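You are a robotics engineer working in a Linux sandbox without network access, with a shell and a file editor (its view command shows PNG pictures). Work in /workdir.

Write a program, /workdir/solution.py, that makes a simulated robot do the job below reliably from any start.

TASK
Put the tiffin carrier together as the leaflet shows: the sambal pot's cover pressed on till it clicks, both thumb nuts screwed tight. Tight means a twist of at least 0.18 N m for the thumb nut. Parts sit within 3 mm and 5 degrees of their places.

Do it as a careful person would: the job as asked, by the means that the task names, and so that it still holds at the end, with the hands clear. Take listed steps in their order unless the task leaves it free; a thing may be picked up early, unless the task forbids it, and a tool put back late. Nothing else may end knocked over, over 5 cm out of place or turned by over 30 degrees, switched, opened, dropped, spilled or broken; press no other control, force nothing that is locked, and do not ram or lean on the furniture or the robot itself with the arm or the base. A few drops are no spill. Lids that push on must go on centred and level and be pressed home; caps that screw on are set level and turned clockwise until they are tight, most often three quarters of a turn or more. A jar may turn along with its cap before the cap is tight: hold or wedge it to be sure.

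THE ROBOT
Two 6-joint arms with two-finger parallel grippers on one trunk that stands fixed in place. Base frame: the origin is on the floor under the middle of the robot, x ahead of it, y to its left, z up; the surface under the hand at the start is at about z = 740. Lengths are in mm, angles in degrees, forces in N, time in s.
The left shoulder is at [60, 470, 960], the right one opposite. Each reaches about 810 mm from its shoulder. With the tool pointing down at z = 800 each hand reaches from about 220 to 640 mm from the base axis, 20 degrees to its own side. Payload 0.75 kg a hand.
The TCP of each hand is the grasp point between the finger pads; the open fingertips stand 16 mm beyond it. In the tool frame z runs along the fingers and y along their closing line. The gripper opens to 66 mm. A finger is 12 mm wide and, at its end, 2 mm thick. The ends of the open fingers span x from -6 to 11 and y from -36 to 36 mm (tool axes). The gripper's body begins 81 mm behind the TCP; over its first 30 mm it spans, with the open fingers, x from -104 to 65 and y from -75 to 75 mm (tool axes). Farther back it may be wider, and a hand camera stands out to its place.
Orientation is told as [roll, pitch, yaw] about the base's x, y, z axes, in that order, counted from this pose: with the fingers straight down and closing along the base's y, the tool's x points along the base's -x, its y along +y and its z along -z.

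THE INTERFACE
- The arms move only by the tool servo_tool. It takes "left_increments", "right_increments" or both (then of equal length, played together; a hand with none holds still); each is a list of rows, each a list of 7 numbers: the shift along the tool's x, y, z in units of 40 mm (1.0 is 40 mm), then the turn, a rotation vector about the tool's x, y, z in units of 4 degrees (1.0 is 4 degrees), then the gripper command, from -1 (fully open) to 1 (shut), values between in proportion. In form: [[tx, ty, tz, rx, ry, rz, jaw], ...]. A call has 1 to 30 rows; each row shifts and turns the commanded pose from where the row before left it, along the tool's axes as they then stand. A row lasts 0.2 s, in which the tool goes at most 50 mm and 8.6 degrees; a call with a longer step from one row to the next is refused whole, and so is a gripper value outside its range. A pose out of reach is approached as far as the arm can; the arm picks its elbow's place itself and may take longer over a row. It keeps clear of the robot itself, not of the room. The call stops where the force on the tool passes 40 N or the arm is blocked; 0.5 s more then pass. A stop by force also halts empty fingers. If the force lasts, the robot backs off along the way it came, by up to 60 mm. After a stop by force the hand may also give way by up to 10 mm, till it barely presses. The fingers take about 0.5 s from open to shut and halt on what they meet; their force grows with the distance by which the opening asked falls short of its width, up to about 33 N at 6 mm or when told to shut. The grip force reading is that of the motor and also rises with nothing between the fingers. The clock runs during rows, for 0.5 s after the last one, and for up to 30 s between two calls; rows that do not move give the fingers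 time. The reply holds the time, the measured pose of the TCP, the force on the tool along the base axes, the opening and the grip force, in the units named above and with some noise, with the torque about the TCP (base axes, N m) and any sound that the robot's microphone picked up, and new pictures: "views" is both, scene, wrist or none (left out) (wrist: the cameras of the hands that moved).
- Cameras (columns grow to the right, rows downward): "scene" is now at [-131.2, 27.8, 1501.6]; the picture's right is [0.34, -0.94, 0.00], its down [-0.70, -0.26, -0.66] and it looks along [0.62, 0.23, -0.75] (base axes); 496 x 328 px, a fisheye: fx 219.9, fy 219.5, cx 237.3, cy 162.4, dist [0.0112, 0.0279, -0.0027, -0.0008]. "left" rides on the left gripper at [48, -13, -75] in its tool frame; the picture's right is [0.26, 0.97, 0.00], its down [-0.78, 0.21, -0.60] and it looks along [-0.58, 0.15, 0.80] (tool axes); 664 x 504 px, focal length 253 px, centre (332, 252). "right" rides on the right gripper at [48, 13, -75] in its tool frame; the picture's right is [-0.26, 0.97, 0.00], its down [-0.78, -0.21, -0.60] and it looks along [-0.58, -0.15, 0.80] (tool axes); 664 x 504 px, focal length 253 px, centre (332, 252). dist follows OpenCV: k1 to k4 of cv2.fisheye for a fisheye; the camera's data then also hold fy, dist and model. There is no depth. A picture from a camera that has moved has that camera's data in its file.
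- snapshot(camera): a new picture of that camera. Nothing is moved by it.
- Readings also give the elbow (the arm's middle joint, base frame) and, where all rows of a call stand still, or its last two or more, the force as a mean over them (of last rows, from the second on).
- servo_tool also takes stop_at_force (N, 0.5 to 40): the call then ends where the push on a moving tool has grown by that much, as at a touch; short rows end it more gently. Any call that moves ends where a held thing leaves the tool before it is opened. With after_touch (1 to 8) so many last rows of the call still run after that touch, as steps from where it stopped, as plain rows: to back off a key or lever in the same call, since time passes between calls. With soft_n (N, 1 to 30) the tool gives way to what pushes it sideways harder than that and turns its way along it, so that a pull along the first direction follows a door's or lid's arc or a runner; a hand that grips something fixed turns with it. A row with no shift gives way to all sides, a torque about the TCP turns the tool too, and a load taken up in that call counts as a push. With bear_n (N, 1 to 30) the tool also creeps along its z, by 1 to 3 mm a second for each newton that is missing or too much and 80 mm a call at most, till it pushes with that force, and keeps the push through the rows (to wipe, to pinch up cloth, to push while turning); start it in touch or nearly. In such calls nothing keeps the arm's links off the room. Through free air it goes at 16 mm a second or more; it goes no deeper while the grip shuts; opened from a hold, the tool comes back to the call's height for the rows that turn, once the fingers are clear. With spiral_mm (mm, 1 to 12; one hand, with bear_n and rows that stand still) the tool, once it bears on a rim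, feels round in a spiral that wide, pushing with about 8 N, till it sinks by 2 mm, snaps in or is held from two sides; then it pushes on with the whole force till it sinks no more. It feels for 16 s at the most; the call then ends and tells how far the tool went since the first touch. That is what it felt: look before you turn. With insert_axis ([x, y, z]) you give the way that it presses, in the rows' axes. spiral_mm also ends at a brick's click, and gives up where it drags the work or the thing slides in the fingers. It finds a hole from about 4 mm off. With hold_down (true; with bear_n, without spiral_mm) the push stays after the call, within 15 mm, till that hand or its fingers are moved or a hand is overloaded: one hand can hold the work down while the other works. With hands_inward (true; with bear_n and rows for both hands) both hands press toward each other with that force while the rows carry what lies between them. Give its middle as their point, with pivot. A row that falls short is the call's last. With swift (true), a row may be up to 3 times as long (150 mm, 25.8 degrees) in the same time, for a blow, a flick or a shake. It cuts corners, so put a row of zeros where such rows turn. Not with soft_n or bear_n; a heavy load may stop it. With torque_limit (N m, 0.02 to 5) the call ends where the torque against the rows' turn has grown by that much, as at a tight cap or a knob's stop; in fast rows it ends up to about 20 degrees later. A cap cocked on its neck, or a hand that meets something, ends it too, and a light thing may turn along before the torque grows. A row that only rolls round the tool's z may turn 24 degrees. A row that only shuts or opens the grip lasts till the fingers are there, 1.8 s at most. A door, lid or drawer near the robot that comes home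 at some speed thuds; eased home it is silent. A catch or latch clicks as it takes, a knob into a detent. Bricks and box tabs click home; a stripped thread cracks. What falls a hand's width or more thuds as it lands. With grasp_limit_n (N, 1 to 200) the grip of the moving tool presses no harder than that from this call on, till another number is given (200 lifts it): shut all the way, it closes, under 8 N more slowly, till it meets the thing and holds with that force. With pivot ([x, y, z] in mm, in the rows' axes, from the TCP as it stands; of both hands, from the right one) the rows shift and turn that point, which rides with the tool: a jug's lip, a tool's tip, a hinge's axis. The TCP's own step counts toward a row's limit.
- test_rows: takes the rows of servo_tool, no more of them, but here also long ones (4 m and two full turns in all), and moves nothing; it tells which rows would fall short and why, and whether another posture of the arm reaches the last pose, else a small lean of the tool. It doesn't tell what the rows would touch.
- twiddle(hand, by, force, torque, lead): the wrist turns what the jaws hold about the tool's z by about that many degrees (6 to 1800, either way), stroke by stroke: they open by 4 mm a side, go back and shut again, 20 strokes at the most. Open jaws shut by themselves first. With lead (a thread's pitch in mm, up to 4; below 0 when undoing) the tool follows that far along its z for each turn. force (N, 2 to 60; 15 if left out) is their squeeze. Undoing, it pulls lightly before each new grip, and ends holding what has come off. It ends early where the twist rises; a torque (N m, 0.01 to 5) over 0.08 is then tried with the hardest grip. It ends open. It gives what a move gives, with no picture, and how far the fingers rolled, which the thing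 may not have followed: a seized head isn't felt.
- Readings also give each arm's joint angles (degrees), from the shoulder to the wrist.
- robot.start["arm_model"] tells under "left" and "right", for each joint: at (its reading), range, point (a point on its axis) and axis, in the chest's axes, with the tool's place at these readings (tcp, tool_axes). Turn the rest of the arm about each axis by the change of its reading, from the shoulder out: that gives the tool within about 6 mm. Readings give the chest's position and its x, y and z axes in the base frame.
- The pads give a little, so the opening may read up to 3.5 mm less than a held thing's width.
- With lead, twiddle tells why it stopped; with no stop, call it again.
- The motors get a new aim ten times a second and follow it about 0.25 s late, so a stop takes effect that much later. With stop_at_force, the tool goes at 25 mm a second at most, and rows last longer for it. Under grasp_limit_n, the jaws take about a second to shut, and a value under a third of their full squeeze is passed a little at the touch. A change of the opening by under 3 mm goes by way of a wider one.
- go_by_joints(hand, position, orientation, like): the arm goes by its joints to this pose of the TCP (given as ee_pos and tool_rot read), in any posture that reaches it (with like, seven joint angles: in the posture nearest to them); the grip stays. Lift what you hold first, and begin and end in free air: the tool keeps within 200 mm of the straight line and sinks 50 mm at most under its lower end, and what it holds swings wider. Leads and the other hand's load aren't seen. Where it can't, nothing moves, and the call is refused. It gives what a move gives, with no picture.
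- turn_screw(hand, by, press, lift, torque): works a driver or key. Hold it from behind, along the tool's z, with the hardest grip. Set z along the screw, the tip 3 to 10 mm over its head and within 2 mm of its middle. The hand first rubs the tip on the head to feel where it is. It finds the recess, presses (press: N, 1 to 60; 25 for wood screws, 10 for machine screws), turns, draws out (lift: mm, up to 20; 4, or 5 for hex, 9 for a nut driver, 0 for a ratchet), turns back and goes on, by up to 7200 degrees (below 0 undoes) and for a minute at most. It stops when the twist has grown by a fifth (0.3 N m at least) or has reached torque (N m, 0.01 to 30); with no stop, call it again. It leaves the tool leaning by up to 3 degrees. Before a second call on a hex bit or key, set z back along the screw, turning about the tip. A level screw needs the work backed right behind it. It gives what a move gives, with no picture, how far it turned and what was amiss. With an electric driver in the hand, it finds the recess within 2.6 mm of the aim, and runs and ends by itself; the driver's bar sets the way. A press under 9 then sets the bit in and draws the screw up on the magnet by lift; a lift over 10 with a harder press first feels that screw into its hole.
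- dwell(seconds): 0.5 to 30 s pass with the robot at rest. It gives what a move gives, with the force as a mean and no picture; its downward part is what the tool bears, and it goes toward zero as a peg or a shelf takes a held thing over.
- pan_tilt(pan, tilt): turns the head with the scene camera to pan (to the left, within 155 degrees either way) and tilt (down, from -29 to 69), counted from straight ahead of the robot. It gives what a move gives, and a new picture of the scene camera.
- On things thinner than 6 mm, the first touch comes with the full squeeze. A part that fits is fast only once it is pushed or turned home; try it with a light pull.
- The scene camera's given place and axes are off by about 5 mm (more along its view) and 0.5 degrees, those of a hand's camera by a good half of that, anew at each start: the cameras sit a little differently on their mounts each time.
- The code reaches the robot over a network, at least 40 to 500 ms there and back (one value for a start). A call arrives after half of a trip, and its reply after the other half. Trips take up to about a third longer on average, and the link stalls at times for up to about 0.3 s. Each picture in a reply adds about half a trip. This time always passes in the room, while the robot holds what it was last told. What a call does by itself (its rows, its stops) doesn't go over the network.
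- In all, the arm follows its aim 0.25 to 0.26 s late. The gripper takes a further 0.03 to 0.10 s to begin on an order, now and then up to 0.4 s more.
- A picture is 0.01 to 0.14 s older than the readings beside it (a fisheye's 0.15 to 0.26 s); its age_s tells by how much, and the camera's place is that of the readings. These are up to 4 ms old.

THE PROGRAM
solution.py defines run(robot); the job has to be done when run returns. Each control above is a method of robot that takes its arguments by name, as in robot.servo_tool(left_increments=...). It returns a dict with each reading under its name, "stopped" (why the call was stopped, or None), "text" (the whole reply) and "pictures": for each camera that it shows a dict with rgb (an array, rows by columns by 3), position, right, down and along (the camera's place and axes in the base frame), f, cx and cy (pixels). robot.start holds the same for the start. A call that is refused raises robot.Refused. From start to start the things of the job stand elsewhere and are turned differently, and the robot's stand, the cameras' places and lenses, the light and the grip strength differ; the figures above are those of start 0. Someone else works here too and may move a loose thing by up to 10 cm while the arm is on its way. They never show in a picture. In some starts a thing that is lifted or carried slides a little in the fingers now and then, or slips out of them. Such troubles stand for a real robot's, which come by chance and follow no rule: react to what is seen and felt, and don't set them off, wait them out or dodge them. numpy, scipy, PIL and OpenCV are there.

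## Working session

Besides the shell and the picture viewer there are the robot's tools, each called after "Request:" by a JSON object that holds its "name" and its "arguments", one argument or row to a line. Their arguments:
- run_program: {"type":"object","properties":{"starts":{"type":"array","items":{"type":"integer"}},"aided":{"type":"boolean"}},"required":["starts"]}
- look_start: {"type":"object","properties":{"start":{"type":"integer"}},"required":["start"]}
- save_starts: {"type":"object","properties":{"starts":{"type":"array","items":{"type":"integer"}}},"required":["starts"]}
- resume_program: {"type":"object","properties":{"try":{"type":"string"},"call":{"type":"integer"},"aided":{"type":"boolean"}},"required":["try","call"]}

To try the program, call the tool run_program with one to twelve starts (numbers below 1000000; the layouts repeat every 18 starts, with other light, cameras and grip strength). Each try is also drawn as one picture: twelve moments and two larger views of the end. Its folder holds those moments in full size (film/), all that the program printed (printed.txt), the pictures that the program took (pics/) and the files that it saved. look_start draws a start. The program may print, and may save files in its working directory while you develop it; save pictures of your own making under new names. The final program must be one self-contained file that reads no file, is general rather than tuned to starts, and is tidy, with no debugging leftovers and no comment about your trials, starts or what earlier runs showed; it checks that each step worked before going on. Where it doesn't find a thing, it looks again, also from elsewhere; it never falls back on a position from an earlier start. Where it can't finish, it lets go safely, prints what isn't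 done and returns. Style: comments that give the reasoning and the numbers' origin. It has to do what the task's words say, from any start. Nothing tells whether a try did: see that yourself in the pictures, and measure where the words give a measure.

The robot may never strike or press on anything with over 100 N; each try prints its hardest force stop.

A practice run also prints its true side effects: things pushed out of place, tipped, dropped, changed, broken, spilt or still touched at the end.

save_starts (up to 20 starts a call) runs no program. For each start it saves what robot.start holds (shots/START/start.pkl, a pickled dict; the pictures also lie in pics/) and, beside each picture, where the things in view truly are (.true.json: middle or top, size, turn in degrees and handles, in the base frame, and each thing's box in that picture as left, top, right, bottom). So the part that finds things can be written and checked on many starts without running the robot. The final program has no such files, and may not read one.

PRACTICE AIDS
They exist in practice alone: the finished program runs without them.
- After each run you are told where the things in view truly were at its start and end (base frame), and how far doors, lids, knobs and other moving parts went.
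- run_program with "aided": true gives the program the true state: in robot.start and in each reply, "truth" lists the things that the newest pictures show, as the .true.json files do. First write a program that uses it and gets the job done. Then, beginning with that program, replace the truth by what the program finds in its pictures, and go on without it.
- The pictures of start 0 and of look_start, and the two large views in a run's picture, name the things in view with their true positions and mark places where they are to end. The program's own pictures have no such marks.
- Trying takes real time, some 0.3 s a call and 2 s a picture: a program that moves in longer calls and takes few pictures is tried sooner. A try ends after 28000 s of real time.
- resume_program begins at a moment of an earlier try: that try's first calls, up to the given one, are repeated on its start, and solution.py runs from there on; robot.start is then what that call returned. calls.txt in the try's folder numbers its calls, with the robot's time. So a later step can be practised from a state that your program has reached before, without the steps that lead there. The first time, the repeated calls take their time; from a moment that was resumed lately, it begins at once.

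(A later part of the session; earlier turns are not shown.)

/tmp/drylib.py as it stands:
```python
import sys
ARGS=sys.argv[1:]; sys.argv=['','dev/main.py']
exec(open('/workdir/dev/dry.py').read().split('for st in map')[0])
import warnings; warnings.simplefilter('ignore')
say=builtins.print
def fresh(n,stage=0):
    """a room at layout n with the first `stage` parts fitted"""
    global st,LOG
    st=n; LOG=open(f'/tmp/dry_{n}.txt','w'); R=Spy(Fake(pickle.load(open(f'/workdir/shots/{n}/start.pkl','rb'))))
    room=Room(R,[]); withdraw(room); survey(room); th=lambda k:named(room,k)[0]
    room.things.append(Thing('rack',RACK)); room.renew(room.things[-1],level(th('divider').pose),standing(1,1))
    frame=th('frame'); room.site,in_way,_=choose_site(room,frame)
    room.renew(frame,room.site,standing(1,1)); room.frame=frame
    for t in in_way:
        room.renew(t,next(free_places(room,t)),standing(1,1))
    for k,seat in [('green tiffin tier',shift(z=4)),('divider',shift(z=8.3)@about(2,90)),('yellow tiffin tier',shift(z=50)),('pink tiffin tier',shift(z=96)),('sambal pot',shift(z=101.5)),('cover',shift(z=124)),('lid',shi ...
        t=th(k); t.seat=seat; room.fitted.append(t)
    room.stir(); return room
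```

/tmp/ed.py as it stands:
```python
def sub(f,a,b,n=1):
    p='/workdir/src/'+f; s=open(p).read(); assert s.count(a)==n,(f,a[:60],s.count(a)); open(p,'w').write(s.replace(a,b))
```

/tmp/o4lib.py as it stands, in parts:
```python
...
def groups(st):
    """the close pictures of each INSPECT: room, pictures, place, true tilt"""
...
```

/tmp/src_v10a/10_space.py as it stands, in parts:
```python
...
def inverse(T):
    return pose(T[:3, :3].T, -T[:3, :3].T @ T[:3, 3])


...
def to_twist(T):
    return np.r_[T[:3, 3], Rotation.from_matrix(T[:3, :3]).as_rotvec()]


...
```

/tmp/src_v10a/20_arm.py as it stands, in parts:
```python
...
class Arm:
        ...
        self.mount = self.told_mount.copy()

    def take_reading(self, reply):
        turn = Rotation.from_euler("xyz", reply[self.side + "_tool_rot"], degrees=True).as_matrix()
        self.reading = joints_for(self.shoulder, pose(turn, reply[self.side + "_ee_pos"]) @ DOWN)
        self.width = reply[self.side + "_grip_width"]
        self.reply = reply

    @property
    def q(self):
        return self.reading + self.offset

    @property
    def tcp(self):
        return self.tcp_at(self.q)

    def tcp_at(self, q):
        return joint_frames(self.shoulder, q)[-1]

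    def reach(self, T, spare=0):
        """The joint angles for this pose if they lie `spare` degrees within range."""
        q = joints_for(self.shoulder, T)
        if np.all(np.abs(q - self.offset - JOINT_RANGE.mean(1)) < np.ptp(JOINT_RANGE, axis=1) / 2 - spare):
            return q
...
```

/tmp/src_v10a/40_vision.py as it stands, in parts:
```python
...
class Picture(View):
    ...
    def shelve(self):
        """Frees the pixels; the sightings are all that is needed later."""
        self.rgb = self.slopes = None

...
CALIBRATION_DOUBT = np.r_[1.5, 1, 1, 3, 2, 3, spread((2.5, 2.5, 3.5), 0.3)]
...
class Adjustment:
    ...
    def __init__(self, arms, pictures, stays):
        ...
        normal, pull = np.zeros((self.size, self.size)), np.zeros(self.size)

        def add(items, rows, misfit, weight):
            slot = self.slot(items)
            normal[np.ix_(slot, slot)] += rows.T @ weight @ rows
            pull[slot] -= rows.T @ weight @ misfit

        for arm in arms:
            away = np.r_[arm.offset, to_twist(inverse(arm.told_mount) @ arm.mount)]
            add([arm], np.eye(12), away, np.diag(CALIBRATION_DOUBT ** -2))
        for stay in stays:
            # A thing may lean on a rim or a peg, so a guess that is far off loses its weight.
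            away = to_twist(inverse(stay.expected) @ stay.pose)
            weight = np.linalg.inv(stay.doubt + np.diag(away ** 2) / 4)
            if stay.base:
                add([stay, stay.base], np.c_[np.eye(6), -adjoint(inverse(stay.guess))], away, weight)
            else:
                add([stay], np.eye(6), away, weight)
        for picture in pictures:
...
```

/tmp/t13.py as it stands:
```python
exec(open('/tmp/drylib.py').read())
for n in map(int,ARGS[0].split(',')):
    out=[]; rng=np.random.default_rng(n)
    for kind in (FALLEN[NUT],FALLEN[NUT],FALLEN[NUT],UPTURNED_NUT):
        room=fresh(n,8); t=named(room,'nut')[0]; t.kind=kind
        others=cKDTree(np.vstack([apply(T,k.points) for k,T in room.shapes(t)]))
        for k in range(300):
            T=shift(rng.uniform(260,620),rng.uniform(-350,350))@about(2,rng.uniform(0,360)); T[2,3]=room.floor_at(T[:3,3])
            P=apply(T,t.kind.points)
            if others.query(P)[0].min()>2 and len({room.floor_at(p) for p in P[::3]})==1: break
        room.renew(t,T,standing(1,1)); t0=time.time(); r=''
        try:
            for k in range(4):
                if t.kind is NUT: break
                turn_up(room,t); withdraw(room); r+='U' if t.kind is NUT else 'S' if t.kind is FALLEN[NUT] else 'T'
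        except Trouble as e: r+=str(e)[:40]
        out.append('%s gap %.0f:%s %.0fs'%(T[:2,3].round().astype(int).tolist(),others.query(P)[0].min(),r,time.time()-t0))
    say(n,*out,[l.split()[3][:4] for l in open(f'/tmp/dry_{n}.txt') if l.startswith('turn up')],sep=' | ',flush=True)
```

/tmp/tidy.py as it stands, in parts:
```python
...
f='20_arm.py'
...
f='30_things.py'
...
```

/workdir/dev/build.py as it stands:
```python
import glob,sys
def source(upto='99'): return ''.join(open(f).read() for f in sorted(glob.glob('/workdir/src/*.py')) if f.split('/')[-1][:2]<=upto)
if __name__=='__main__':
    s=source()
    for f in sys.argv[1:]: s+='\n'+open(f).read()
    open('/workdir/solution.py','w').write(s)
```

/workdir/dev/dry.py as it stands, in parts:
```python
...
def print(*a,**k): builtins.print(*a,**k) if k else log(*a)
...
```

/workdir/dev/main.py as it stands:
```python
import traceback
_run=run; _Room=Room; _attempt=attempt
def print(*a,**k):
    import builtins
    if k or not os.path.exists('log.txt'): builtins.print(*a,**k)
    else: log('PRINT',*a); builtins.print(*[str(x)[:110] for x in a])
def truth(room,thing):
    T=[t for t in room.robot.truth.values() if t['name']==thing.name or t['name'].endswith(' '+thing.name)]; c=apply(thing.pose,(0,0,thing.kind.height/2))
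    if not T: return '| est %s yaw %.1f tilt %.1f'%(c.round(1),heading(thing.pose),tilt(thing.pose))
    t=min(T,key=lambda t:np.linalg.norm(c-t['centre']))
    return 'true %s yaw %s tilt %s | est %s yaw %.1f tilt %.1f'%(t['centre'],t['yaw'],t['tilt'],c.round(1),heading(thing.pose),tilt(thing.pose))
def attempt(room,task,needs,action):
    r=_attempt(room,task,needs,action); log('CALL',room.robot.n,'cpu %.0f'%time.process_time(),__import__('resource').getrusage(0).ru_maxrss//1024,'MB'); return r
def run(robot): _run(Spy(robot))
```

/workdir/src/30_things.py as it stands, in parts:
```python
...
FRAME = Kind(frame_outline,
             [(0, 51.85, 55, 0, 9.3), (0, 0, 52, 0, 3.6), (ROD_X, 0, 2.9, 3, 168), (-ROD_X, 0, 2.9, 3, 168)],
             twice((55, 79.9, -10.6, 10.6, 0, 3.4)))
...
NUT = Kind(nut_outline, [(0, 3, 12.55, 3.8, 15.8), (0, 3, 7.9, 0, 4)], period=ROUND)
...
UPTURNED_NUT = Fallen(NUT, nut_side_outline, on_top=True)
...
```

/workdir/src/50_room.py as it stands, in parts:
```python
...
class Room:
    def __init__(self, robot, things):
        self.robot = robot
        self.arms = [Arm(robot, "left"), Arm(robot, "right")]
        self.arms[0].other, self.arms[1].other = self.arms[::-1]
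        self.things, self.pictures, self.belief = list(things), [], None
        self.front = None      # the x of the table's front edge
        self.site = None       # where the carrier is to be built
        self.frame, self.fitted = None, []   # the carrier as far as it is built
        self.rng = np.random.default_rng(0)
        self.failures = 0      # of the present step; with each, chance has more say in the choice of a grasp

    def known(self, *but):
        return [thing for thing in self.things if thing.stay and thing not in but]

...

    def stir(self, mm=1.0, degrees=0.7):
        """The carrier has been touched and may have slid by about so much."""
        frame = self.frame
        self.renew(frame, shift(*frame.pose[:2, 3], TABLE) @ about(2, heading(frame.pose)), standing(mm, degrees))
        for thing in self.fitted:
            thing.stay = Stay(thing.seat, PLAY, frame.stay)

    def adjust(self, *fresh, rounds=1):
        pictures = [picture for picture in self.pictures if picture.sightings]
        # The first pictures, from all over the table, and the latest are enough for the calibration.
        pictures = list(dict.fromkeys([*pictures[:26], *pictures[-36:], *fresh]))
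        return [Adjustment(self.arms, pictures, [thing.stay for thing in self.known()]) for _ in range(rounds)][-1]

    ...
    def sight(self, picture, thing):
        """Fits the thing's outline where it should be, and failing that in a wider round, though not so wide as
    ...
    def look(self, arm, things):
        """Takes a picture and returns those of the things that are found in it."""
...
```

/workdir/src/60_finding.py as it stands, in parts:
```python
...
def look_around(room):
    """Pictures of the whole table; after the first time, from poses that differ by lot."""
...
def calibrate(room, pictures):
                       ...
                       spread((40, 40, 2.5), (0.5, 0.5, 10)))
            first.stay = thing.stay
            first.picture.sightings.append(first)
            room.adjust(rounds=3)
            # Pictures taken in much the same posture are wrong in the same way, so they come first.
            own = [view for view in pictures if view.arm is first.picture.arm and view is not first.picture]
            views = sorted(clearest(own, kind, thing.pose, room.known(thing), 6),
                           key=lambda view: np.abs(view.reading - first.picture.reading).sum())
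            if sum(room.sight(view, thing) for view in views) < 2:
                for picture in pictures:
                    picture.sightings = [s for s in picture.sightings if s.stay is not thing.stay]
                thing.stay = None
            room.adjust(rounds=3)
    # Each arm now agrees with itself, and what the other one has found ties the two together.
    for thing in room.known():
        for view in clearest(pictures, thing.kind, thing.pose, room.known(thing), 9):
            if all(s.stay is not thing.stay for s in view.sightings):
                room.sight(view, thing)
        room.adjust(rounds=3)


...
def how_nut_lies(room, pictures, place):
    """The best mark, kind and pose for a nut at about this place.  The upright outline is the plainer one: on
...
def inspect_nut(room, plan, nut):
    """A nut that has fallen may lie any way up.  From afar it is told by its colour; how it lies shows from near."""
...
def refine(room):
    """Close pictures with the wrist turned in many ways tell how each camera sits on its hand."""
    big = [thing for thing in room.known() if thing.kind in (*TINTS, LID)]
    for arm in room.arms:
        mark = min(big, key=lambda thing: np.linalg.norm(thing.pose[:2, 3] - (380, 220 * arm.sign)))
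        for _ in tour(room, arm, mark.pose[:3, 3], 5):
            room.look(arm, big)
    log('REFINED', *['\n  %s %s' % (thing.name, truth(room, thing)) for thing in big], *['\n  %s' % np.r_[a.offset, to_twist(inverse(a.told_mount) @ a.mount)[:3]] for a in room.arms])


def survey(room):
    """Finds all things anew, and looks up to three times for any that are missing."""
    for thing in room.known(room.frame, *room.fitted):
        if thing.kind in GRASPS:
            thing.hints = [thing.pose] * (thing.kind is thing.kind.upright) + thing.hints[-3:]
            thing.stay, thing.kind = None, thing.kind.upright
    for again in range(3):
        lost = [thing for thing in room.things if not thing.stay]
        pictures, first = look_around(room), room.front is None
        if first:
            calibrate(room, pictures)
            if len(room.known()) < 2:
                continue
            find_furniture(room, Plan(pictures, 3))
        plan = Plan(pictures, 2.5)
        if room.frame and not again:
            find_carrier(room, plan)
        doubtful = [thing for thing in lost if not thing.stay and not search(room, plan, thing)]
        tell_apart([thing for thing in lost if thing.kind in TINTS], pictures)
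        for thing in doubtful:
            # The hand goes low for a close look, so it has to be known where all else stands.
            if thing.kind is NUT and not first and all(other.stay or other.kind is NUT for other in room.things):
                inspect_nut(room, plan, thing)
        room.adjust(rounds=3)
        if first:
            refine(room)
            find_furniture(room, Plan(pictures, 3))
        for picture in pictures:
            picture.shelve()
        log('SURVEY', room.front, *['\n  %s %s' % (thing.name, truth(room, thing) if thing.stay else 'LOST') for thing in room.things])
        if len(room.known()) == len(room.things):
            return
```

```bash
cd /workdir; cp -r src /tmp/src_v10b; cat > /tmp/e4.py <<'EOF'
exec(open('/tmp/ed.py').read())
sub('20_arm.py','''    @property
    def tcp(self):
''','''    @property
    def corrections(self):
        """What calibration has changed: the joints' zeros, and the camera's place on the hand."""
        return np.r_[self.offset, to_twist(inverse(self.told_mount) @ self.mount)]

    @property
    def tcp(self):
''')
sub('40_vision.py','''            away = np.r_[arm.offset, to_twist(inverse(arm.told_mount) @ arm.mount)]
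            add([arm], np.eye(12), away, np.diag(CALIBRATION_DOUBT ** -2))
''','''            add([arm], np.eye(12), arm.corrections, np.diag(CALIBRATION_DOUBT ** -2))
''')
sub('60_finding.py','''                room.sight(view, thing)
        room.adjust(rounds=3)


def find_furniture''','''                room.sight(view, thing)
        room.adjust(rounds=3)


def is_calibrated(room):
    """Whether the calibration rests on enough sightings, and asks for no more than an arm can be wrong by."""
    return len(room.known()) >= 2 and all(
        sum(picture.arm is arm and bool(picture.sightings) for picture in room.pictures) >= 3
        and np.abs(arm.corrections / CALIBRATION_DOUBT).max() < 4.5 for arm in room.arms)


def find_furniture''')
sub('60_finding.py','''            if len(room.known()) < 2:
                continue
''','''            if not is_calibrated(room):
                room.forget()
                continue
''')
sub('60_finding.py','''            if thing.kind is NUT and not first and all(other.stay or other.kind is NUT for other in room.things):
                inspect_nut(room, plan, thing)
        room.adjust(rounds=3)
        if first:
            refine(room)
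''','''            if thing.kind is NUT and room.is_refined and all(other.stay or other.kind is NUT for other in room.things):
                inspect_nut(room, plan, thing)
        room.adjust(rounds=3)
        if not room.is_refined and any(thing.kind is FRAME for thing in room.known()):   # the tallest thing
            refine(room)
''')
sub('60_finding.py','''            room.look(arm, big)
''','''            room.look(arm, big)
    room.is_refined = True
''')
sub('60_finding.py','''        pictures, first = look_around(room), room.front is None
        if first:
''','''        pictures = look_around(room)
        if room.front is None:
''')
sub('50_room.py','''        self.front = None      # the x of the table's front edge
''','''        self.is_refined = False   # whether close pictures have gone into the calibration
        self.front = None      # the x of the table's front edge
''')
sub('50_room.py','''    def stir(self, mm=1.0''','''    def forget(self):
        """Drops all that pictures have told so far."""
        for thing in self.things:
            thing.stay = None
        for picture in self.pictures:
            picture.sightings = []
            picture.shelve()
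        for arm in self.arms:
            arm.offset, arm.mount = np.zeros(6), arm.told_mount.copy()

    def stir(self, mm=1.0''')
EOF
python3 /tmp/e4.py; sed -n '/^class View/,/^class Sighting/p' src/40_vision.py | head -120; cat /tmp/o4lib.py; cat dev/dry.py | head -80
```

```text
class View:
    """What a hand's camera has before it at these joint readings."""

    def __init__(self, arm, reading, arms):
        self.arm, self.reading = arm, reading
        self.slip = np.zeros(6)  # what the calibration leaves over, in camera axes
        self.screens = [(other, other.reading.copy(), hand_body(other.sign, other.width))
                        for other in arms if other is not arm]
        self.fingers = Body(fingers(arm.width))

    @property
    def camera(self):
        return self.arm.tcp_at(self.reading + self.arm.offset) @ self.arm.mount @ from_twist(self.slip)

    def project(self, points):
        """Pixels for points in camera axes."""
        return self.arm.middle + self.arm.focal * points[..., :2] / np.maximum(points[..., 2:], 1)

    def shows(self, points, others):
        """Which points (base axes) lie in the picture, not behind a hand or one of `others`."""
        camera = self.camera
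        eye, local = camera[:3, 3], apply(inverse(camera), points)
        pixels = self.project(local)
        free = (local[:, 2] > 15) & np.all((pixels > 4) & (pixels < self.arm.size - 5), axis=1)
        bodies = [(camera @ inverse(self.arm.mount), self.fingers, 0.5)]
        bodies += [(arm.tcp_at(reading + arm.offset), body, 1) for arm, reading, body in self.screens]
        rays = unit(points - eye)
        for other in others:
            # Only things near a line of sight are worth the full test.
            toward = other.pose[:3, 3] - eye
            if np.any(toward @ toward - (rays @ toward) ** 2 < other.kind.radius ** 2 + other.kind.height ** 2):
                bodies.append((other.pose, other.kind, 0.5))
        for T, body, grow in bodies:
            if free.any():
                back = inverse(T)
                free[free] = ~body.hides(apply(back, points[free]), apply(back, eye), grow)
        return free

    def edges_of(self, kind, T, others):
        """The outline's points that can be seen with the thing at T, and their share of it."""
        eye = apply(inverse(T), self.camera[:3, 3])
        edges = kind.edges(eye)
        edges = edges[~kind.hides(edges[:, :3], eye, -0.6)]
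        free = self.shows(apply(T, edges[:, :3]), others)
        return edges[free], free.sum() / max(len(free), 1)

    def trace(self, edges, seen):
        """For edge points of a thing at `seen` (camera axes): their pixels, the normals
        there, and how the pixels move with a twist of the thing in its own axes."""
        points = apply(seen, edges[:, :3])
        lens = np.zeros((len(edges), 2, 3))
        lens[:, 0, 0] = lens[:, 1, 1] = 1
        lens[:, :, 2] = -points[:, :2] / points[:, 2:]
        lens = lens @ seen[:3, :3] * (self.arm.focal / points[:, 2])[:, None, None]
        along, outward = (np.einsum("nij,nj->ni", lens, edges[:, k:k + 3]) for k in (3, 6))
        normals = unit(along)[:, ::-1] * [1, -1]
        normals *= np.where(np.sum(normals * outward, 1, keepdims=True) < 0, -1, 1)
        return self.project(points), normals, np.concatenate([lens, np.cross(edges[:, None, :3], lens)], 2)

    def tempered(self, rows, kind, seen):
        """Sums up a fit's rows (a twist's six columns first) in six rows, and weakens them:
        blur and the model's own errors shift whole edges by some 0.1 pixels or mm,
        which no number of points averages out.  That tells most on the distance."""
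        rows, eye = np.linalg.qr(rows, mode="r")[:6], inverse(seen)[:3, 3]
        bias = np.hypot(0.07, 0.1 * np.linalg.norm(eye) / self.arm.focal)
        floor = np.diag(np.r_[[0.6 * bias] * 3, [bias / kind.radius] * 3] ** 2)
        floor[:3, :3] += np.outer(eye, eye) * (bias / kind.radius) ** 2
        return np.linalg.solve(np.linalg.cholesky(np.eye(6) + rows[:, :6] @ floor @ rows[:, :6].T), rows)

    def foresee(self, thing, others):
        """The weights that a Sighting of the thing would have, with edges found to a pixel."""
        edges, _ = self.edges_of(thing.kind, thing.pose, others)
        if len(edges) < 2 * FEWEST:
            return np.zeros((6, 6))
        seen = inverse(self.camera) @ thing.pose
        _, normals, moves = self.trace(edges, seen)
        return self.tempered(np.einsum("ni,nij->nj", normals, moves), thing.kind, seen)


@functools.lru_cache(maxsize=4)
def developed(picture):
    """The picture evenly exposed, with the shadows lifted and the grain smoothed."""
    bright = np.percentile(picture.rgb[::4, ::4].max(2), 80)
    return cv2.GaussianBlur(190 * (picture.rgb.astype(np.float32) / np.float32(bright)) ** 0.8, (0, 0), 0.7)


@functools.lru_cache(maxsize=2)
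def blurred(picture):
    """The picture's edge directions at full, half, quarter and eighth size."""
    levels = [doubled(picture.slopes)]
    for _ in range(3):
        levels.append(1.5 * cv2.pyrDown(levels[-1]))
    return levels


class Picture(View):
    def __init__(self, arm, data, arms):
        super().__init__(arm, joints_for(arm.shoulder, camera_pose(data) @ inverse(arm.told_mount)), arms)
        self.rgb, self.sightings = np.asarray(data["rgb"]), []
        # The direction of each pixel's edge, toward the light side; short where it is faint.
        soft = cv2.GaussianBlur(developed(self), (0, 0), 1.0)
        both = np.stack([cv2.Sobel(soft, -1, 1, 0), cv2.Sobel(soft, -1, 0, 1)], 3) / 8
        strongest = np.take_along_axis(both, (both ** 2).sum(3).argmax(2)[:, :, None, None], 2)[:, :, 0]
        self.slopes = strongest / np.sqrt((strongest ** 2).sum(2, keepdims=True) + 2.5 ** 2)

    def shelve(self):
        """Frees the pixels; the sightings are all that is needed later."""
        self.rgb = self.slopes = None

    def agreement(self, pixels, normals, shades, blur=0):
        """Up to 1: how well the picture's edges run with the outline's, within 2 ** blur pixels."""
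        if not blur:
            cosine = np.sum(sample(self.slopes, pixels) * normals, -1)
            return np.where(cosine * shades < 0, 0, cosine ** 2)
        return np.sum(sample(blurred(self)[blur], pixels / 2 ** blur) * doubled(normals), -1).clip(-0.2, 1)

    def nearest_edges(self, pixels, normals, shades, reach):
        """How far along each normal the best edge within `reach` pixels lies, and its contrast."""
        steps = np.arange(-reach - 1, reach + 1.01, 0.5)
        line = pixels[:, None] + steps[:, None] * normals[:, None]
exec(open('/tmp/offlib.py').read())
def records(run):
    out=[]; f=open(f'/workdir/runs/{run}/sights.pkl','rb')
    while True:
        try: out.append(pickle.load(f))
        except EOFError: return out
def groups(st):
    """the close pictures of each INSPECT: room, pictures, place, true tilt"""
    run=f'028_start{st}'; r=R(); r.start=pickle.load(open(f'/workdir/shots/{st}/start.pkl','rb')); rec=records(run)
    F=sorted([(int(os.path.basename(f).split('_')[0]),f) for f in glob.glob(f'/workdir/runs/{run}/pics/*.png') if '/000_' not in f and 'scene' not in f])
    L=open(f'/workdir/runs/{run}/log.txt').read().split('\n'); room=Room(r,[]); rd=[]
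    for n,f in F:
        arm=room.arms['right' in os.path.basename(f)]; rd.append(joints_for(arm.shoulder,camera_pose(json.load(open(f[:-4]+'.json')))@inverse(arm.told_mount)))
    for i,l in enumerate(L):
        if l.startswith('INSPECT') and 'None' not in l:
            ns=[]; j=i-1
            while L[j].startswith('   look'): ns.append(int(L[j].split()[1])); j-=1
            rs={x['n']:x for x in rec if x['n'] in ns and x['name']=='thumb nut'}; x=rs[max(rs)]
            room=Room(r,[]); room.front=200
            for a,(o,m) in zip(room.arms,x['cal']): a.offset,a.mount=o,m
            for nm,T in x['others']:
                k={'tray':TRAY,'leaflet':LEAFLET,'rack':RACK}.get(nm) or KINDS[nm]; t=Thing(nm,k); room.things.append(t); room.renew(t,T,standing(1,1))
            P=[pic(room,F[int(np.abs(np.array(rd)-y['reading']).sum(1).argmin())][1]) for y in rs.values()]
            place=np.array([float(v) for v in l.split('[')[1].split(']')[0].split()]); tl=int(re.search(r'tilt (\d+) \|',l).group(1))
            yield room,P,place,tl,x['T']
"""dry.py probe layouts : kinematic dry run, perfect arm, synthetic sightings"""
import sys,os,pickle,time; sys.path.insert(0,'/workdir/dev')
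os.environ['OPENBLAS_NUM_THREADS']='1'
import build
os.makedirs('/tmp/dry%d'%os.getpid(),exist_ok=True); os.chdir('/tmp/dry%d'%os.getpid())
exec(build.source()+open('/workdir/dev/aid.py').read()+''.join(open('/workdir/'+f).read() for f in sys.argv[1].split('+')))
LAY=pickle.load(open('/tmp/layouts.pkl','rb'))
class Fake:
    class Refused(Exception): pass
    def __init__(s,start):
        s.start=start; s.r={k:v for k,v in start.items() if k!='pictures'}; s.r.update(stopped=None,text='',truth=[]); s.T={}; s.rows=0; s.calls=0
        for side in('left','right'): s.T[side]=pose(Rotation.from_euler('xyz',start[side+'_tool_rot'],degrees=True).as_matrix(),start[side+'_ee_pos'])@DOWN
        s.mount={k:inverse(s.T[k])@camera_pose(start['pictures'][k]) for k in s.T}; s.read=dict(s.T)
    def reply(s,side):
        sh=np.array([60.,470*(1 if side=='left' else -1),960]); q=joints_for(sh,s.T[side])
        if q is not None: s.read[side]=joint_frames(sh,q-SAG)[-1]
        T=s.read[side]; s.r[side+'_ee_pos']=T[:3,3].tolist(); s.r[side+'_tool_rot']=Rotation.from_matrix((T@DOWN)[:3,:3]).as_euler('xyz',degrees=True).tolist(); s.calls+=1
        return dict(s.r)
    def servo_tool(s,**k):
        side='left' if 'left_increments' in k else 'right'
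        for r in k[side+'_increments']:
            assert np.linalg.norm(r[:3])<=1.25 and (np.linalg.norm(r[3:6])<=2.15 or (np.abs(r[:5]).max()<1e-6 and abs(r[5])<=6)),r
            s.T[side]=s.T[side]@from_twist(np.array(r[:6])*spread(40,4)); s.rows+=1
        s.r[side+'_grip_width']=max((1-r[6])*33,WIDTH[0] if r[6]>.99 else 0)
        return s.reply(side)
    def go_by_joints(s,hand,position,orientation,like=None):
        s.T[hand]=pose(Rotation.from_euler('xyz',orientation,degrees=True).as_matrix(),position)@DOWN; return s.reply(hand)
    def twiddle(s,hand,**k): return dict(s.reply(hand),stopped='twist')
    def snapshot(s,camera):
        if camera=='scene': return dict(text='')
        C=s.read[camera]@s.mount[camera]; return dict(text='',pictures={camera:dict(rgb=np.zeros((4,4,3),np.uint8),position=C[:3,3],right=C[:3,0],down=C[:3,1],along=C[:3,2])})
DEAD_BAND*=0; WIDTH=[0]
_seize,_draw=seize,draw_back
def seize(arm,thing,grasp): WIDTH[0]=grasp.width; return _seize(arm,thing,grasp)
def draw_back(room): WIDTH[0]=5; r=_draw(room); AT[0]=room.frame.pose.copy(); return r
AT=[None]; FELL=[]
if 'drop' in globals():
    _drop=drop
    def drop(room,thing,*a): _drop(room,thing,*a); FELL.append(thing)
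def best_sighting(picture,kind,guess,doubt,others,rng):
    s=Sighting.__new__(Sighting); t=Thing('',kind); t.stay=Stay(guess,spread(1,1)); s.weights=picture.foresee(t,others); s.target=np.zeros(6); s.pose=guess; s.seen=inverse(picture.camera)@guess
    s.match=s.merit=s.share=float(s.weights.any()); s.misfit=s.stay=None; return s
keep=record=save=lambda *a:None
truth=lambda *a:''
FRONT=[268,215,272,218,220,222,220,272,225,230,228,230,230,230,230,230,230,230]
def survey(room):
    if room.front and 'drop' not in globals(): raise SystemExit
    if room.front:
        if room.failures>1: raise SystemExit
        if AT[0] is not None: room.frame.stay.pose=AT[0]; room.stir()
        while FELL:
            t=FELL.pop(); t.kind=FALLEN[t.kind]; t.stay.pose=shift(0,20*(t.kind.upright is DIVIDER))@t.pose; room.renew(t,t.pose,spread(1,1))
        return
    room.front=FRONT[st]
    for t in LAY[st]:
        th=next((th for th in room.things if th.name==t['name'] and not th.stay),None)
        if not th: th=Thing(t['name'],KINDS[t['name']]); room.things.append(th)
        th.stay=Stay(truepose(t),spread(.5,.5))
has_snapped=lambda room:True
Arm.twist=property(lambda a:.1+.3*(a.opening==0))
CALIBRATION_DOUBT=CALIBRATION_DOUBT/15
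def go(R):
    try: run(R)
    except SystemExit: pass
import builtins
def print(*a,**k): builtins.print(*a,**k) if k else log(*a)
for st in map(int,sys.argv[2].split(',')):
    if 'drop' in globals(): FORCE=FRAMES[st]; STEP[0]=0; AT[0]=None; FELL.clear()
    LOG=open(f'/tmp/dry_{st}.txt','w'); t=time.time(); R=Fake(pickle.load(open(f'/workdir/shots/{st}/start.pkl','rb'))); go(R); L=open(f'/tmp/dry_{st}.txt').read().split('\n')
    builtins.print(st,'%.0fs'%(time.time()-t),R.calls,'calls',[l for l in L if l.startswith(('site','aside'))],[l.strip()[:110] for l in L if 'Error' in l or l.startswith(('Trouble','Not done','The tif'))],flush=True)
```

```bash
cd /workdir; ls runs | grep 028 | tr '\n' ' '; cat > /tmp/o7.py <<'EOF'
exec(open('/tmp/o4lib.py').read())
import sys
for st in map(int,sys.argv[1].split(',')):
    for room,P,place,tl,T in groups(st):
        t=time.time(); f=how_nut_lies(room,P,place)
        print(st,'true tilt',tl,'->',f and ('%.2f'%f[0],'up' if f[1] is NUT else 'top' if f[1] is UPTURNED_NUT else 'side'),'%.0fs'%(time.time()-t),flush=True)
EOF
sed -i 's/^def survey(room):$/def survey(room):\n    room.is_refined=True/' dev/dry.py
(timeout 200 python3 dev/dry.py dev/main.py 3 > /tmp/dry_out.txt 2>&1 &) ; S=$(ls runs | grep 028 | sed 's/.*start//' | grep -v '^40$' | tr '\n' ',' | sed 's/,$//'); timeout 170 python3 /tmp/o7.py $S 2>&1 | tail -30; cat /tmp/dry_out.txt
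```

```text
028_start36 028_start37 028_start38 028_start39 028_start40 028_start41 028_start42 028_start43 028_start44 028_start45 028_start46 028_start47 36 true tilt 0 -> ('0.88', 'up') 10s
39 true tilt 90 -> ('0.68', 'side') 8s
39 true tilt 180 -> ('0.83', 'top') 12s
39 true tilt 0 -> ('0.84', 'up') 12s
39 true tilt 180 -> ('0.85', 'top') 12s
41 true tilt 180 -> ('0.90', 'top') 12s
41 true tilt 180 -> ('0.78', 'top') 13s
43 true tilt 180 -> ('0.81', 'top') 10s
43 true tilt 90 -> ('0.74', 'side') 10s
43 true tilt 0 -> ('0.90', 'up') 11s
43 true tilt 180 -> ('0.84', 'top') 10s
46 true tilt 90 -> ('0.79', 'side') 10s
47 true tilt 180 -> ('0.78', 'top') 10s
<string>:806: RuntimeWarning: invalid value encountered in divide
```

```bash
cd /workdir; timeout 150 python3 /tmp/t13.py 0,2 2>&1 | tail -12 | cut -c1-220; cat /tmp/dry_out.txt | cut -c1-300; python3 dev/final.py /workdir/solution.py; wc solution.py
```

```text
0 | [266, 219] gap 64:U 1s | [478, 161] gap 21:U 1s | [597, 221] gap 28:U 1s | [569, -326] gap 23:SU 3s | ['5.99', '5.99']
2 | [293, 70] gap 21:SU 4s | [328, -311] gap 6:U 1s | [497, 44] gap 106:SU 2s | [416, 119] gap 56:SU 3s | ['5.99', '32.9']
<string>:806: RuntimeWarning: invalid value encountered in divide
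3 177s 553 calls ["site [330.   0. 740.] 35.0 ['sambal pot cover', 'thumb nut']", 'aside sambal pot cover [ 340. -120.  740.] right', 'aside thumb nut [445. 210. 744.] left', 'aside sambal pot [ 490. -285.  744.] right', 'aside thumb nut [ 490. -270.  744.] right'] ['The tiffin carrier is put togeth
undefined set()
unused in leaflet_outline {'eye'}
attrs set only set()
2657 lines; over 120: 0 over 130: []
  2656  17899 136115 solution.py
```

Request:
{"name": "run_program", "arguments": {
  "starts": [84,85,86,87]
}}

```text
start 84: the program ran to its end; ended at 2602 s after 1496 calls; force stops 0; side effects: none; picture: runs/030_start84/film.png
truly, at the start (base frame, mm): tiffin frame middle [379.0, -41.0, 824.0], turned 171.0 degrees; green tiffin tier middle [356.0, 360.0, 769.0], turned 93.0 degrees; yellow tiffin tier middle [517.0, 328.0, 769.0], turned 88.0 degrees; pink tiffin tier middle [397.0, -240.0, 769.0], turned 168.0 degrees; tier divider middle [363.0, 196.0, 762.0], turned -88.0 degrees; sambal pot middle [568.0, -60.0, 755.0], turned 113.0 degrees; tiffin lid middle [324.0, -412.0, 757.0], turned -69.0 degrees; tiffin handle middle [528.0, -478.0, 769.0], turned 179.0 degrees; sambal pot cover middle [562.0, -172.0, 746.0], turned -25.0 degrees; thumb nut middle [496.0, 70.0, 748.0], turned 178.0 degrees; thumb nut middle [647.0, -336.0, 748.0], turned -1.0 degrees; black lid tray middle [432.0, -334.0, 745.0], turned -102.0 degrees; black tier tray middle [429.0, 279.0, 747.0], turned -88.0 degrees
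truly, at the end (base frame, mm): tiffin frame middle [317.0, 36.0, 824.0], turned -119.0 degrees; green tiffin tier middle [317.0, 35.0, 770.0], turned -120.0 degrees; yellow tiffin tier middle [316.0, 35.0, 816.0], turned -120.0 degrees; pink tiffin tier middle [316.0, 35.0, 862.0], turned -120.0 degrees; tiffin lid middle [317.0, 36.0, 894.0], turned 60.0 degrees; tiffin handle middle [317.0, 36.0, 918.0], turned 60.0 degrees; thumb nut middle [350.0, 96.0, 906.0], turned -33.0 degrees; thumb nut middle [283.0, -25.0, 906.0], turned 35.0 degrees; black lid tray middle [432.0, -334.0, 745.0], turned -102.0 degrees; black tier tray middle [430.0, 278.0, 747.0], turned -88.0 degrees
Done with finding the things.
Done with setting up the frame.
Done with fitting the green tiffin tier.
Done with fitting the tier divider.
Done with fitting the yellow tiffin tier.
Done with fitting the pink tiffin tier.
Done with fitting the sambal pot.
Done with closing the sambal pot.
Done with fitting the tiffin lid.
Done with fitting the tiffin handle.
Done with starting the first nut.
Done with starting the second nut.
The thumb nut on the left has taken 0.08 N m.
Done with tightening the nuts.
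The thumb nut on the right has taken 0.27 N m.
Done with tightening the nuts.
Trouble with tightening the nuts: the thumb nut is not between the fingers
Trouble with tightening the nuts: the thumb nut is not between the fingers
Trouble with tightening the nuts: the thumb nut is not between the fingers
Trouble with tightening the nuts: the thumb nut is not between the fingers
Trouble with tightening the nuts: the thumb nut is not between the fingers
Trouble with tightening the nuts: the thumb nut is not between the fingers
Trouble with tightening the nuts: the right arm was stopped: stopped in row 3 (right hand): the held thing left the tool; the commanded pose is now the measured one
Trouble with tightening the nuts: the thumb nut is not between the fingers
Done with clearing the hands.
Not done: tightening the nuts

start 85: the program ran to its end; ended at 1696 s after 921 calls; force stops 0; side effects: none; picture: runs/030_start85/film.png
truly, at the start (base frame, mm): tiffin frame middle [366.0, 72.0, 824.0], turned -3.0 degrees; green tiffin tier middle [377.0, 410.0, 769.0], turned -90.0 degrees; yellow tiffin tier middle [523.0, 410.0, 769.0], turned -90.0 degrees; pink tiffin tier middle [377.0, -123.0, 769.0], turned -179.0 degrees; tier divider middle [380.0, 270.0, 762.0], turned -90.0 degrees; sambal pot middle [277.0, 286.0, 755.0], turned 44.0 degrees; tiffin lid middle [373.0, -303.0, 757.0], turned -11.0 degrees; tiffin handle middle [556.0, -350.0, 769.0], turned 0.0 degrees; sambal pot cover middle [685.0, -228.0, 746.0], turned -19.0 degrees; thumb nut middle [669.0, 321.0, 748.0], turned -122.0 degrees; thumb nut middle [565.0, 87.0, 748.0], turned -31.0 degrees; black lid tray middle [433.0, -207.0, 745.0], turned -89.0 degrees;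 black tier tray middle [450.0, 350.0, 747.0], turned -90.0 degrees; tiffin leaflet middle [719.0, 70.0, 873.0], turned -90.0 degrees
truly, at the end (base frame, mm): tiffin frame middle [323.0, 47.0, 824.0], turned 7.0 degrees; green tiffin tier middle [323.0, 47.0, 770.0], turned -173.0 degrees; yellow tiffin tier middle [323.0, 47.0, 816.0], turned 7.0 degrees; pink tiffin tier middle [323.0, 47.0, 862.0], turned 7.0 degrees; tiffin lid middle [323.0, 47.0, 894.0], turned -173.0 degrees; tiffin handle middle [323.0, 47.0, 918.0], turned 7.0 degrees; thumb nut middle [391.0, 56.0, 906.0], turned 156.0 degrees; thumb nut middle [254.0, 39.0, 906.0], turned -19.0 degrees; black tier tray middle [450.0, 350.0, 747.0], turned -90.0 degrees; black lid tray middle [432.0, -208.0, 745.0], turned -89.0 degrees
Done with finding the things.
Done with setting up the frame.
Done with fitting the green tiffin tier.
Done with fitting the tier divider.
Done with fitting the yellow tiffin tier.
Done with fitting the pink tiffin tier.
Done with fitting the sambal pot.
Done with closing the sambal pot.
Done with fitting the tiffin lid.
Done with fitting the tiffin handle.
Done with starting the first nut.
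Done with starting the second nut.
The thumb nut on the left has taken 0.11 N m.
Done with tightening the nuts.
The thumb nut on the right has taken 0.27 N m.
Done with tightening the nuts.
The thumb nut on the left has taken 0.29 N m.
Done with tightening the nuts.
Done with clearing the hands.
The tiffin carrier is put together.

start 86: the program ran to its end; ended at 2098 s after 1150 calls; force stops 0; side effects: none; picture: runs/030_start86/film.png
truly, at the start (base frame, mm): tiffin frame middle [460.0, -53.0, 824.0], turned 115.0 degrees; green tiffin tier middle [345.0, 357.0, 769.0], turned -17.0 degrees; yellow tiffin tier middle [516.0, 256.0, 769.0], turned -98.0 degrees; pink tiffin tier middle [380.0, -259.0, 769.0], turned -180.0 degrees; tier divider middle [353.0, 184.0, 762.0], turned -93.0 degrees; sambal pot middle [508.0, 124.0, 759.0], turned -90.0 degrees; tiffin lid middle [388.0, -444.0, 757.0], turned 162.0 degrees; tiffin handle middle [541.0, -403.0, 770.0], turned -90.0 degrees; sambal pot cover middle [677.0, -340.0, 746.0], turned 124.0 degrees; thumb nut middle [317.0, 32.0, 748.0], turned 20.0 degrees; thumb nut middle [523.0, -281.0, 752.0], turned 31.0 degrees; black lid tray middle [435.0, -344.0, 745.0], turned -90.0 degrees; black tier tray middle [427.0, 260.0, 747.0], turned -93.0 degrees
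truly, at the end (base frame, mm): tiffin frame middle [323.0, 18.0, 824.0], turned 20.0 degrees; green tiffin tier middle [323.0, 18.0, 770.0], turned -160.0 degrees; yellow tiffin tier middle [323.0, 18.0, 816.0], turned -160.0 degrees; pink tiffin tier middle [323.0, 17.0, 862.0], turned -160.0 degrees; tiffin lid middle [322.0, 18.0, 894.0], turned -160.0 degrees; tiffin handle middle [322.0, 18.0, 918.0], turned -160.0 degrees; thumb nut middle [387.0, 42.0, 906.0], turned 4.0 degrees; thumb nut middle [258.0, -6.0, 906.0], turned 4.0 degrees; black lid tray middle [435.0, -344.0, 745.0], turned -90.0 degrees; black tier tray middle [427.0, 260.0, 747.0], turned -93.0 degrees
Done with finding the things.
Done with setting up the frame.
Done with fitting the green tiffin tier.
Done with fitting the tier divider.
Done with fitting the yellow tiffin tier.
Done with fitting the pink tiffin tier.
Done with fitting the sambal pot.
Done with closing the sambal pot.
Done with fitting the tiffin lid.
Done with fitting the tiffin handle.
Done with starting the first nut.
Done with starting the second nut.
The thumb nut on the left has taken 0.12 N m.
Done with tightening the nuts.
The thumb nut on the right has taken 0.26 N m.
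Done with tightening the nuts.
The thumb nut on the left has taken 0.27 N m.
Done with tightening the nuts.
Done with clearing the hands.
The tiffin carrier is put together.

start 87: the program ran to its end; ended at 1887 s after 1027 calls; force stops 0; side effects: none; picture: runs/030_start87/film.png
truly, at the start (base frame, mm): tiffin frame middle [593.0, -46.0, 824.0], turned -92.0 degrees; green tiffin tier middle [457.0, 392.0, 769.0], turned -80.0 degrees; yellow tiffin tier middle [636.0, 373.0, 770.0], turned -71.0 degrees; pink tiffin tier middle [473.0, -275.0, 769.0], turned -175.0 degrees; tier divider middle [453.0, 213.0, 762.0], turned -98.0 degrees; sambal pot middle [631.0, 226.0, 759.0], turned -117.0 degrees; tiffin lid middle [467.0, -459.0, 757.0], turned -10.0 degrees; tiffin handle middle [666.0, -487.0, 769.0], turned -69.0 degrees; sambal pot cover middle [627.0, -348.0, 750.0], turned 77.0 degrees; thumb nut middle [453.0, 68.0, 748.0], turned -151.0 degrees; thumb nut middle [372.0, -119.0, 748.0], turned 33.0 degrees; black lid tray middle [541.0, -367.0, 745.0], turned -82.0 degrees; black tier tray middle [534.0, 282.0, 747.0], turned -98.0 degrees
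truly, at the end (base frame, mm): tiffin frame middle [374.0, 30.0, 824.0], turned -142.0 degrees; green tiffin tier middle [374.0, 30.0, 770.0], turned -143.0 degrees; yellow tiffin tier middle [374.0, 30.0, 816.0], turned -143.0 degrees; pink tiffin tier middle [374.0, 31.0, 862.0], turned 38.0 degrees; tiffin lid middle [375.0, 30.0, 894.0], turned -142.0 degrees; tiffin handle middle [375.0, 30.0, 918.0], turned 38.0 degrees; thumb nut middle [429.0, 72.0, 906.0], turned 135.0 degrees; thumb nut middle [320.0, -12.0, 906.0], turned 59.0 degrees; black lid tray middle [541.0, -367.0, 745.0], turned -82.0 degrees; black tier tray middle [533.0, 283.0, 747.0], turned -98.0 degrees
Done with finding the things.
Done with setting up the frame.
Done with fitting the green tiffin tier.
Done with fitting the tier divider.
Done with fitting the yellow tiffin tier.
Done with fitting the pink tiffin tier.
Done with fitting the sambal pot.
Done with closing the sambal pot.
Done with fitting the tiffin lid.
Done with fitting the tiffin handle.
Done with starting the first nut.
Done with starting the second nut.
The thumb nut on the left has taken 0.08 N m.
Done with tightening the nuts.
The thumb nut on the right has taken 0.27 N m.
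Done with tightening the nuts.
The thumb nut on the left has taken 0.28 N m.
Done with tightening the nuts.
Done with clearing the hands.
The tiffin carrier is put together.
```

```bash
cd /workdir; for s in 84 85 86 87; do d=runs/030_start$s; echo $s $(stat -c %y $d/pics/000_left.png | cut -c12-19) $(ls -t $d/pics | head -1) $(stat -c %y $d/pics/$(ls -t $d/pics | head -1) | cut -c12-19) $(ls $d/pics/*.png | wc -l) $(stat -c %y $d/film.png | cut -c12-19); done; sed -n '/^SNUG/,$p' src/80_job.py; nproc; uptime; ps aux --sort=-%cpu | head -5 | cut -c1-200
```

```text
84 00:00:00 000_left.json 00:00:00 303 00:00:00
85 00:00:00 000_left.json 00:00:00 175 00:00:00
86 00:00:00 000_left.json 00:00:00 227 00:00:00
87 00:00:00 000_left.json 00:00:00 201 00:00:00
SNUG, TIGHT, AIM = 0.08, 0.18, 0.26


def round_nut(arm, frame, nut, tips, pinch=ON_AXIS):
    """The pose of a hand upright over a nut at this place, closing across the handle, with
    the point `pinch` of the tool on the nut's axis, so many mm above the table."""
    tools = [shift(*nut[:2], TABLE + tips) @ about(2, heading(frame.pose) + angle) @ DOWN @ shift(*-pinch)
             for angle in (0, 180)]
    return min(tools, key=lambda T: abs(joints_for(arm.shoulder, T)[5]))


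def centre_on(room, arm, nut, tips, pinch, roll=0):
    """Brings the open fingers, which are round the nut, to its middle.  The hand's own camera has it in full view."""
    room.stir(2, 1)
    if nut not in room.fitted:
        nut.stay = Stay(nut.seat, PLAY, room.frame.stay)
    if not room.look(arm, [nut]):
        raise Trouble(f"the {nut.name} is not between the fingers")
    tool = round_nut(arm, room.frame, nut.pose[:3, 3], tips, pinch) @ shift(*pinch) @ about(2, roll) @ shift(*-pinch)
    arm.settle(tool, pinch, within=0.9, height=1.8, touching=True)
    log('   centred', arm.miss(tool, pinch) * [1, 1, 1, 57, 57, 57], truth(room, nut))


def steady(room, arm, nut):
    """Holds the carrier by this nut, so that it cannot turn along with the other one.  The hand
    leans away from its fellow, and pinches too lightly to undo a tight nut.  Returns its pose."""
    outward = level(room.frame.pose) @ about(2, 90 - 90 * np.sign(nut.seat[0, 3])) @ shift(ROD_X, 0, NUT_SEAT + 10)
    tools = [outward @ about(2, side) @ about(1, lean) @ about(2, flip) @ DOWN @ shift(*-PAD)
             for side, lean, flip in itertools.product(range(-45, 46, 15), range(20, 61, 5), (0, 180))]
    T = reach_in(room, arm, tools, 40, Clearance(arm, 40, room.shapes(), arm.other, np.linspace(-SWING, SWING, 5)))
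    arm.settle(T @ shift(z=-25), PAD, within=1.5, height=3)
    arm.steer(T, PAD, touching=True)
    arm.settle(T, PAD, within=1.2, height=2, touching=True)
    arm.set_opening(GENTLE + 0.5)
    log('   steady', arm.width, arm.reply[arm.side + '_finger_force'], arm.miss(T, PAD) * [1, 1, 1, 57, 57, 57])
    return T


def go_round(room, arm, nut):
    """Brings the open fingers down on both sides of a nut that is on its rod."""
    tool = round_nut(arm, room.frame, nut.pose[:3, 3], nut.seat[2, 3] + 4)
    arm.set_opening(40)
    room.travel(arm, arm.reach(tool @ STAND_OFF))
    arm.settle(tool @ shift(z=-20), ON_AXIS, within=1.2, height=3)
    arm.steer(tool, ON_AXIS, touching=True)


def start_nut(room, nut, x):
    """Sets a nut on the rod at this x and runs it down to within a turn of the handle."""
    frame = room.frame
    joint = Joint(nut, frame, shift(x, 0, ROD_TOP - 4.4), CENTRE, 4.4, 24, 0.4)
    for other in room.things:
        if other.kind is NUT:   # should both be lost, they cannot be told apart
            other.hints = [joint.goal(), joint.goal(-5)]
    arms = [arm for arm in room.arms if upright_spare(arm, joint.goal()) > 2]
    if np.linalg.norm((nut.pose - joint.goal(-2))[:3, 3]) < 7:
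        arm = max(room.arms, key=lambda arm: upright_spare(arm, joint.goal()))
        nut.seat = shift(x, 0, np.clip(nut.pose[2, 3] - TABLE, NUT_SEAT, joint.seat[2, 3]))
        go_round(room, arm, nut)
    else:
        arm, _ = fetch(room, nut, joint.goal(), 30, arms, GRASPS[NUT][:2])
        joint.turn_like(round_nut(arm, frame, joint.goal()[:3, 3], ROD_TOP) @ DOWN)
        mate(room, arm, joint)
        lower(arm, joint.goal())
        log('   NUT at', joint.offsets().ravel(), np.round(arm.q), truth(room, nut))
        release(arm, LOOSE, 0)
        nut.seat = joint.seat
    room.park(arm.other)
    centre_on(room, arm, nut, nut.seat[2, 3] + 1, ON_AXIS)
    middle = arm.reading[5]
    for _ in range(int((nut.seat[2, 3] - NUT_SEAT - 0.7) / PITCH * 180 / SWING)):
        arm.wind((LOOSE, middle - SWING), (GENTLE, middle + SWING))
        log('   stroke', 'twist %.3f' % arm.twist, arm.width, arm.reply[arm.side + '_finger_force'])
        if arm.twist > 0.22:   # twice the wrist's friction: the nut has come down on the handle
            break
    arm.wind((LOOSE, middle))
    arm.steer(arm.tcp @ STAND_OFF, touching=True)
    joint.seat = shift(x, 0, NUT_SEAT + 1)
    if not is_seated(room, joint):
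        raise Trouble(f"the {nut.name} has not run down its rod")


def wrist_friction(arm):
    """The twist that the wrist reads when it turns clockwise with nothing in the fingers."""
    start, twists = arm.command[5], []
    for step in range(1, 7):
        arm.wind((LOOSE, start + 4 * step))
        twists.append(arm.twist)
    return np.mean(twists[1:])


def turn_nut(room, arm, nut, friction, span, step, enough):
    """One stroke with the hardest grip, in steps, till the nut resists with `enough` N m.
    Returns the greatest twist that it took, as a mean of two readings in small steps."""
    # A long stroke has to turn about the nut's axis; a short one holds best in the pads' middle.
    pinch, tips = (ON_AXIS, 4) if span > SWING else (ON_AXIS + (3, 0, 0), 3)
    centre_on(room, arm, nut, NUT_SEAT + tips, pinch, -span / 2)
    start, twists, most = arm.command[5], [0], 0
    arm.wind((0, start))
    for angle in range(step, span + 1, step):
        arm.wind((0, start + angle))
        twists.append(arm.twist - friction)
        most = max(most, twists[-1] if span > SWING else np.mean(twists[-2:]))
        if most > enough:
            break
    log('   turn', arm.side, ' '.join('%.2f' % t for t in twists[1:]), 'w', arm.width, arm.reply[arm.side + '_finger_force'], truth(room, nut).split('|')[0])
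    # The wrist is unwound before the fingers open, or it would fling the carrier round.
    arm.wind((0, arm.reading[5] - DEAD_BAND[5]), (LOOSE, arm.reading[5]), (LOOSE, start))
    return most


def tighten(room, nut, other, aim):
    """Turns a nut till it takes `aim` N m, while the other hand holds the carrier by the other nut."""
    arm = max(room.arms, key=lambda arm: arm.sign * (nut.pose[1, 3] - other.pose[1, 3]))
    go_round(room, arm, nut)
    hold = steady(room, arm.other, other)
    centre_on(room, arm, nut, NUT_SEAT + 4, ON_AXIS, -SWING)
    friction, twists = wrist_friction(arm), [0]
    log('tighten', arm.side, aim, 'friction %.3f' % friction)
    while not nut.is_snug and len(twists) < 20:
        twists.append(turn_nut(room, arm, nut, friction, 2 * SWING, 20, SNUG))
        nut.is_snug = twists[-1] > SNUG
    # Weak fingers slip on the nut just short of the aim; more strokes would then add nothing.
    while nut.is_snug and max(twists) < aim and sum(twist > TIGHT for twist in twists) < 5 and len(twists) < 32:
        twists.append(turn_nut(room, arm, nut, friction, 30, 3, aim))
    nut.seat[2, 3] = NUT_SEAT
    arm.other.set_opening(40)
    arm.other.steer(hold @ STAND_OFF, touching=True)
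    room.park(arm.other)
    arm.steer(arm.tcp @ STAND_OFF, touching=True)
    room.stir(4, 3)
    room.measure(room.top()[0], [], FOOT * 60, 1.5, room.arms)
    log('TIGHTENED', np.round(twists, 2))
    if max(twists) < min(aim, TIGHT + 0.03):
        raise Trouble(f"a {nut.name} has taken only {max(twists):.2f} N m")
    print(f"The {nut.name} on the {arm.side} has taken {max(twists):.2f} N m.")
2
 03:16:23 up 21:14,  0 users,  load average: 0.00, 0.08, 0.15
USER       PID %CPU %MEM    VSZ   RSS TTY      STAT START   TIME COMMAND
agent     8588  4.0  0.0   5752  2904 ?        S    03:16   0:00 bash /dev/fd/3
root         1  0.5  0.3  68256 15512 ?        S<Ll Dec23   7:26 /process_api --firecracker-init --addr 0.0.0.0:2024 --max-ws-buffer-size 32768 --block-local-connections --log-vsock-port 5002 --contro
root      6199  0.5  0.0      0     0 ?        I    Dec23   1:13 [kdamond.0]
```

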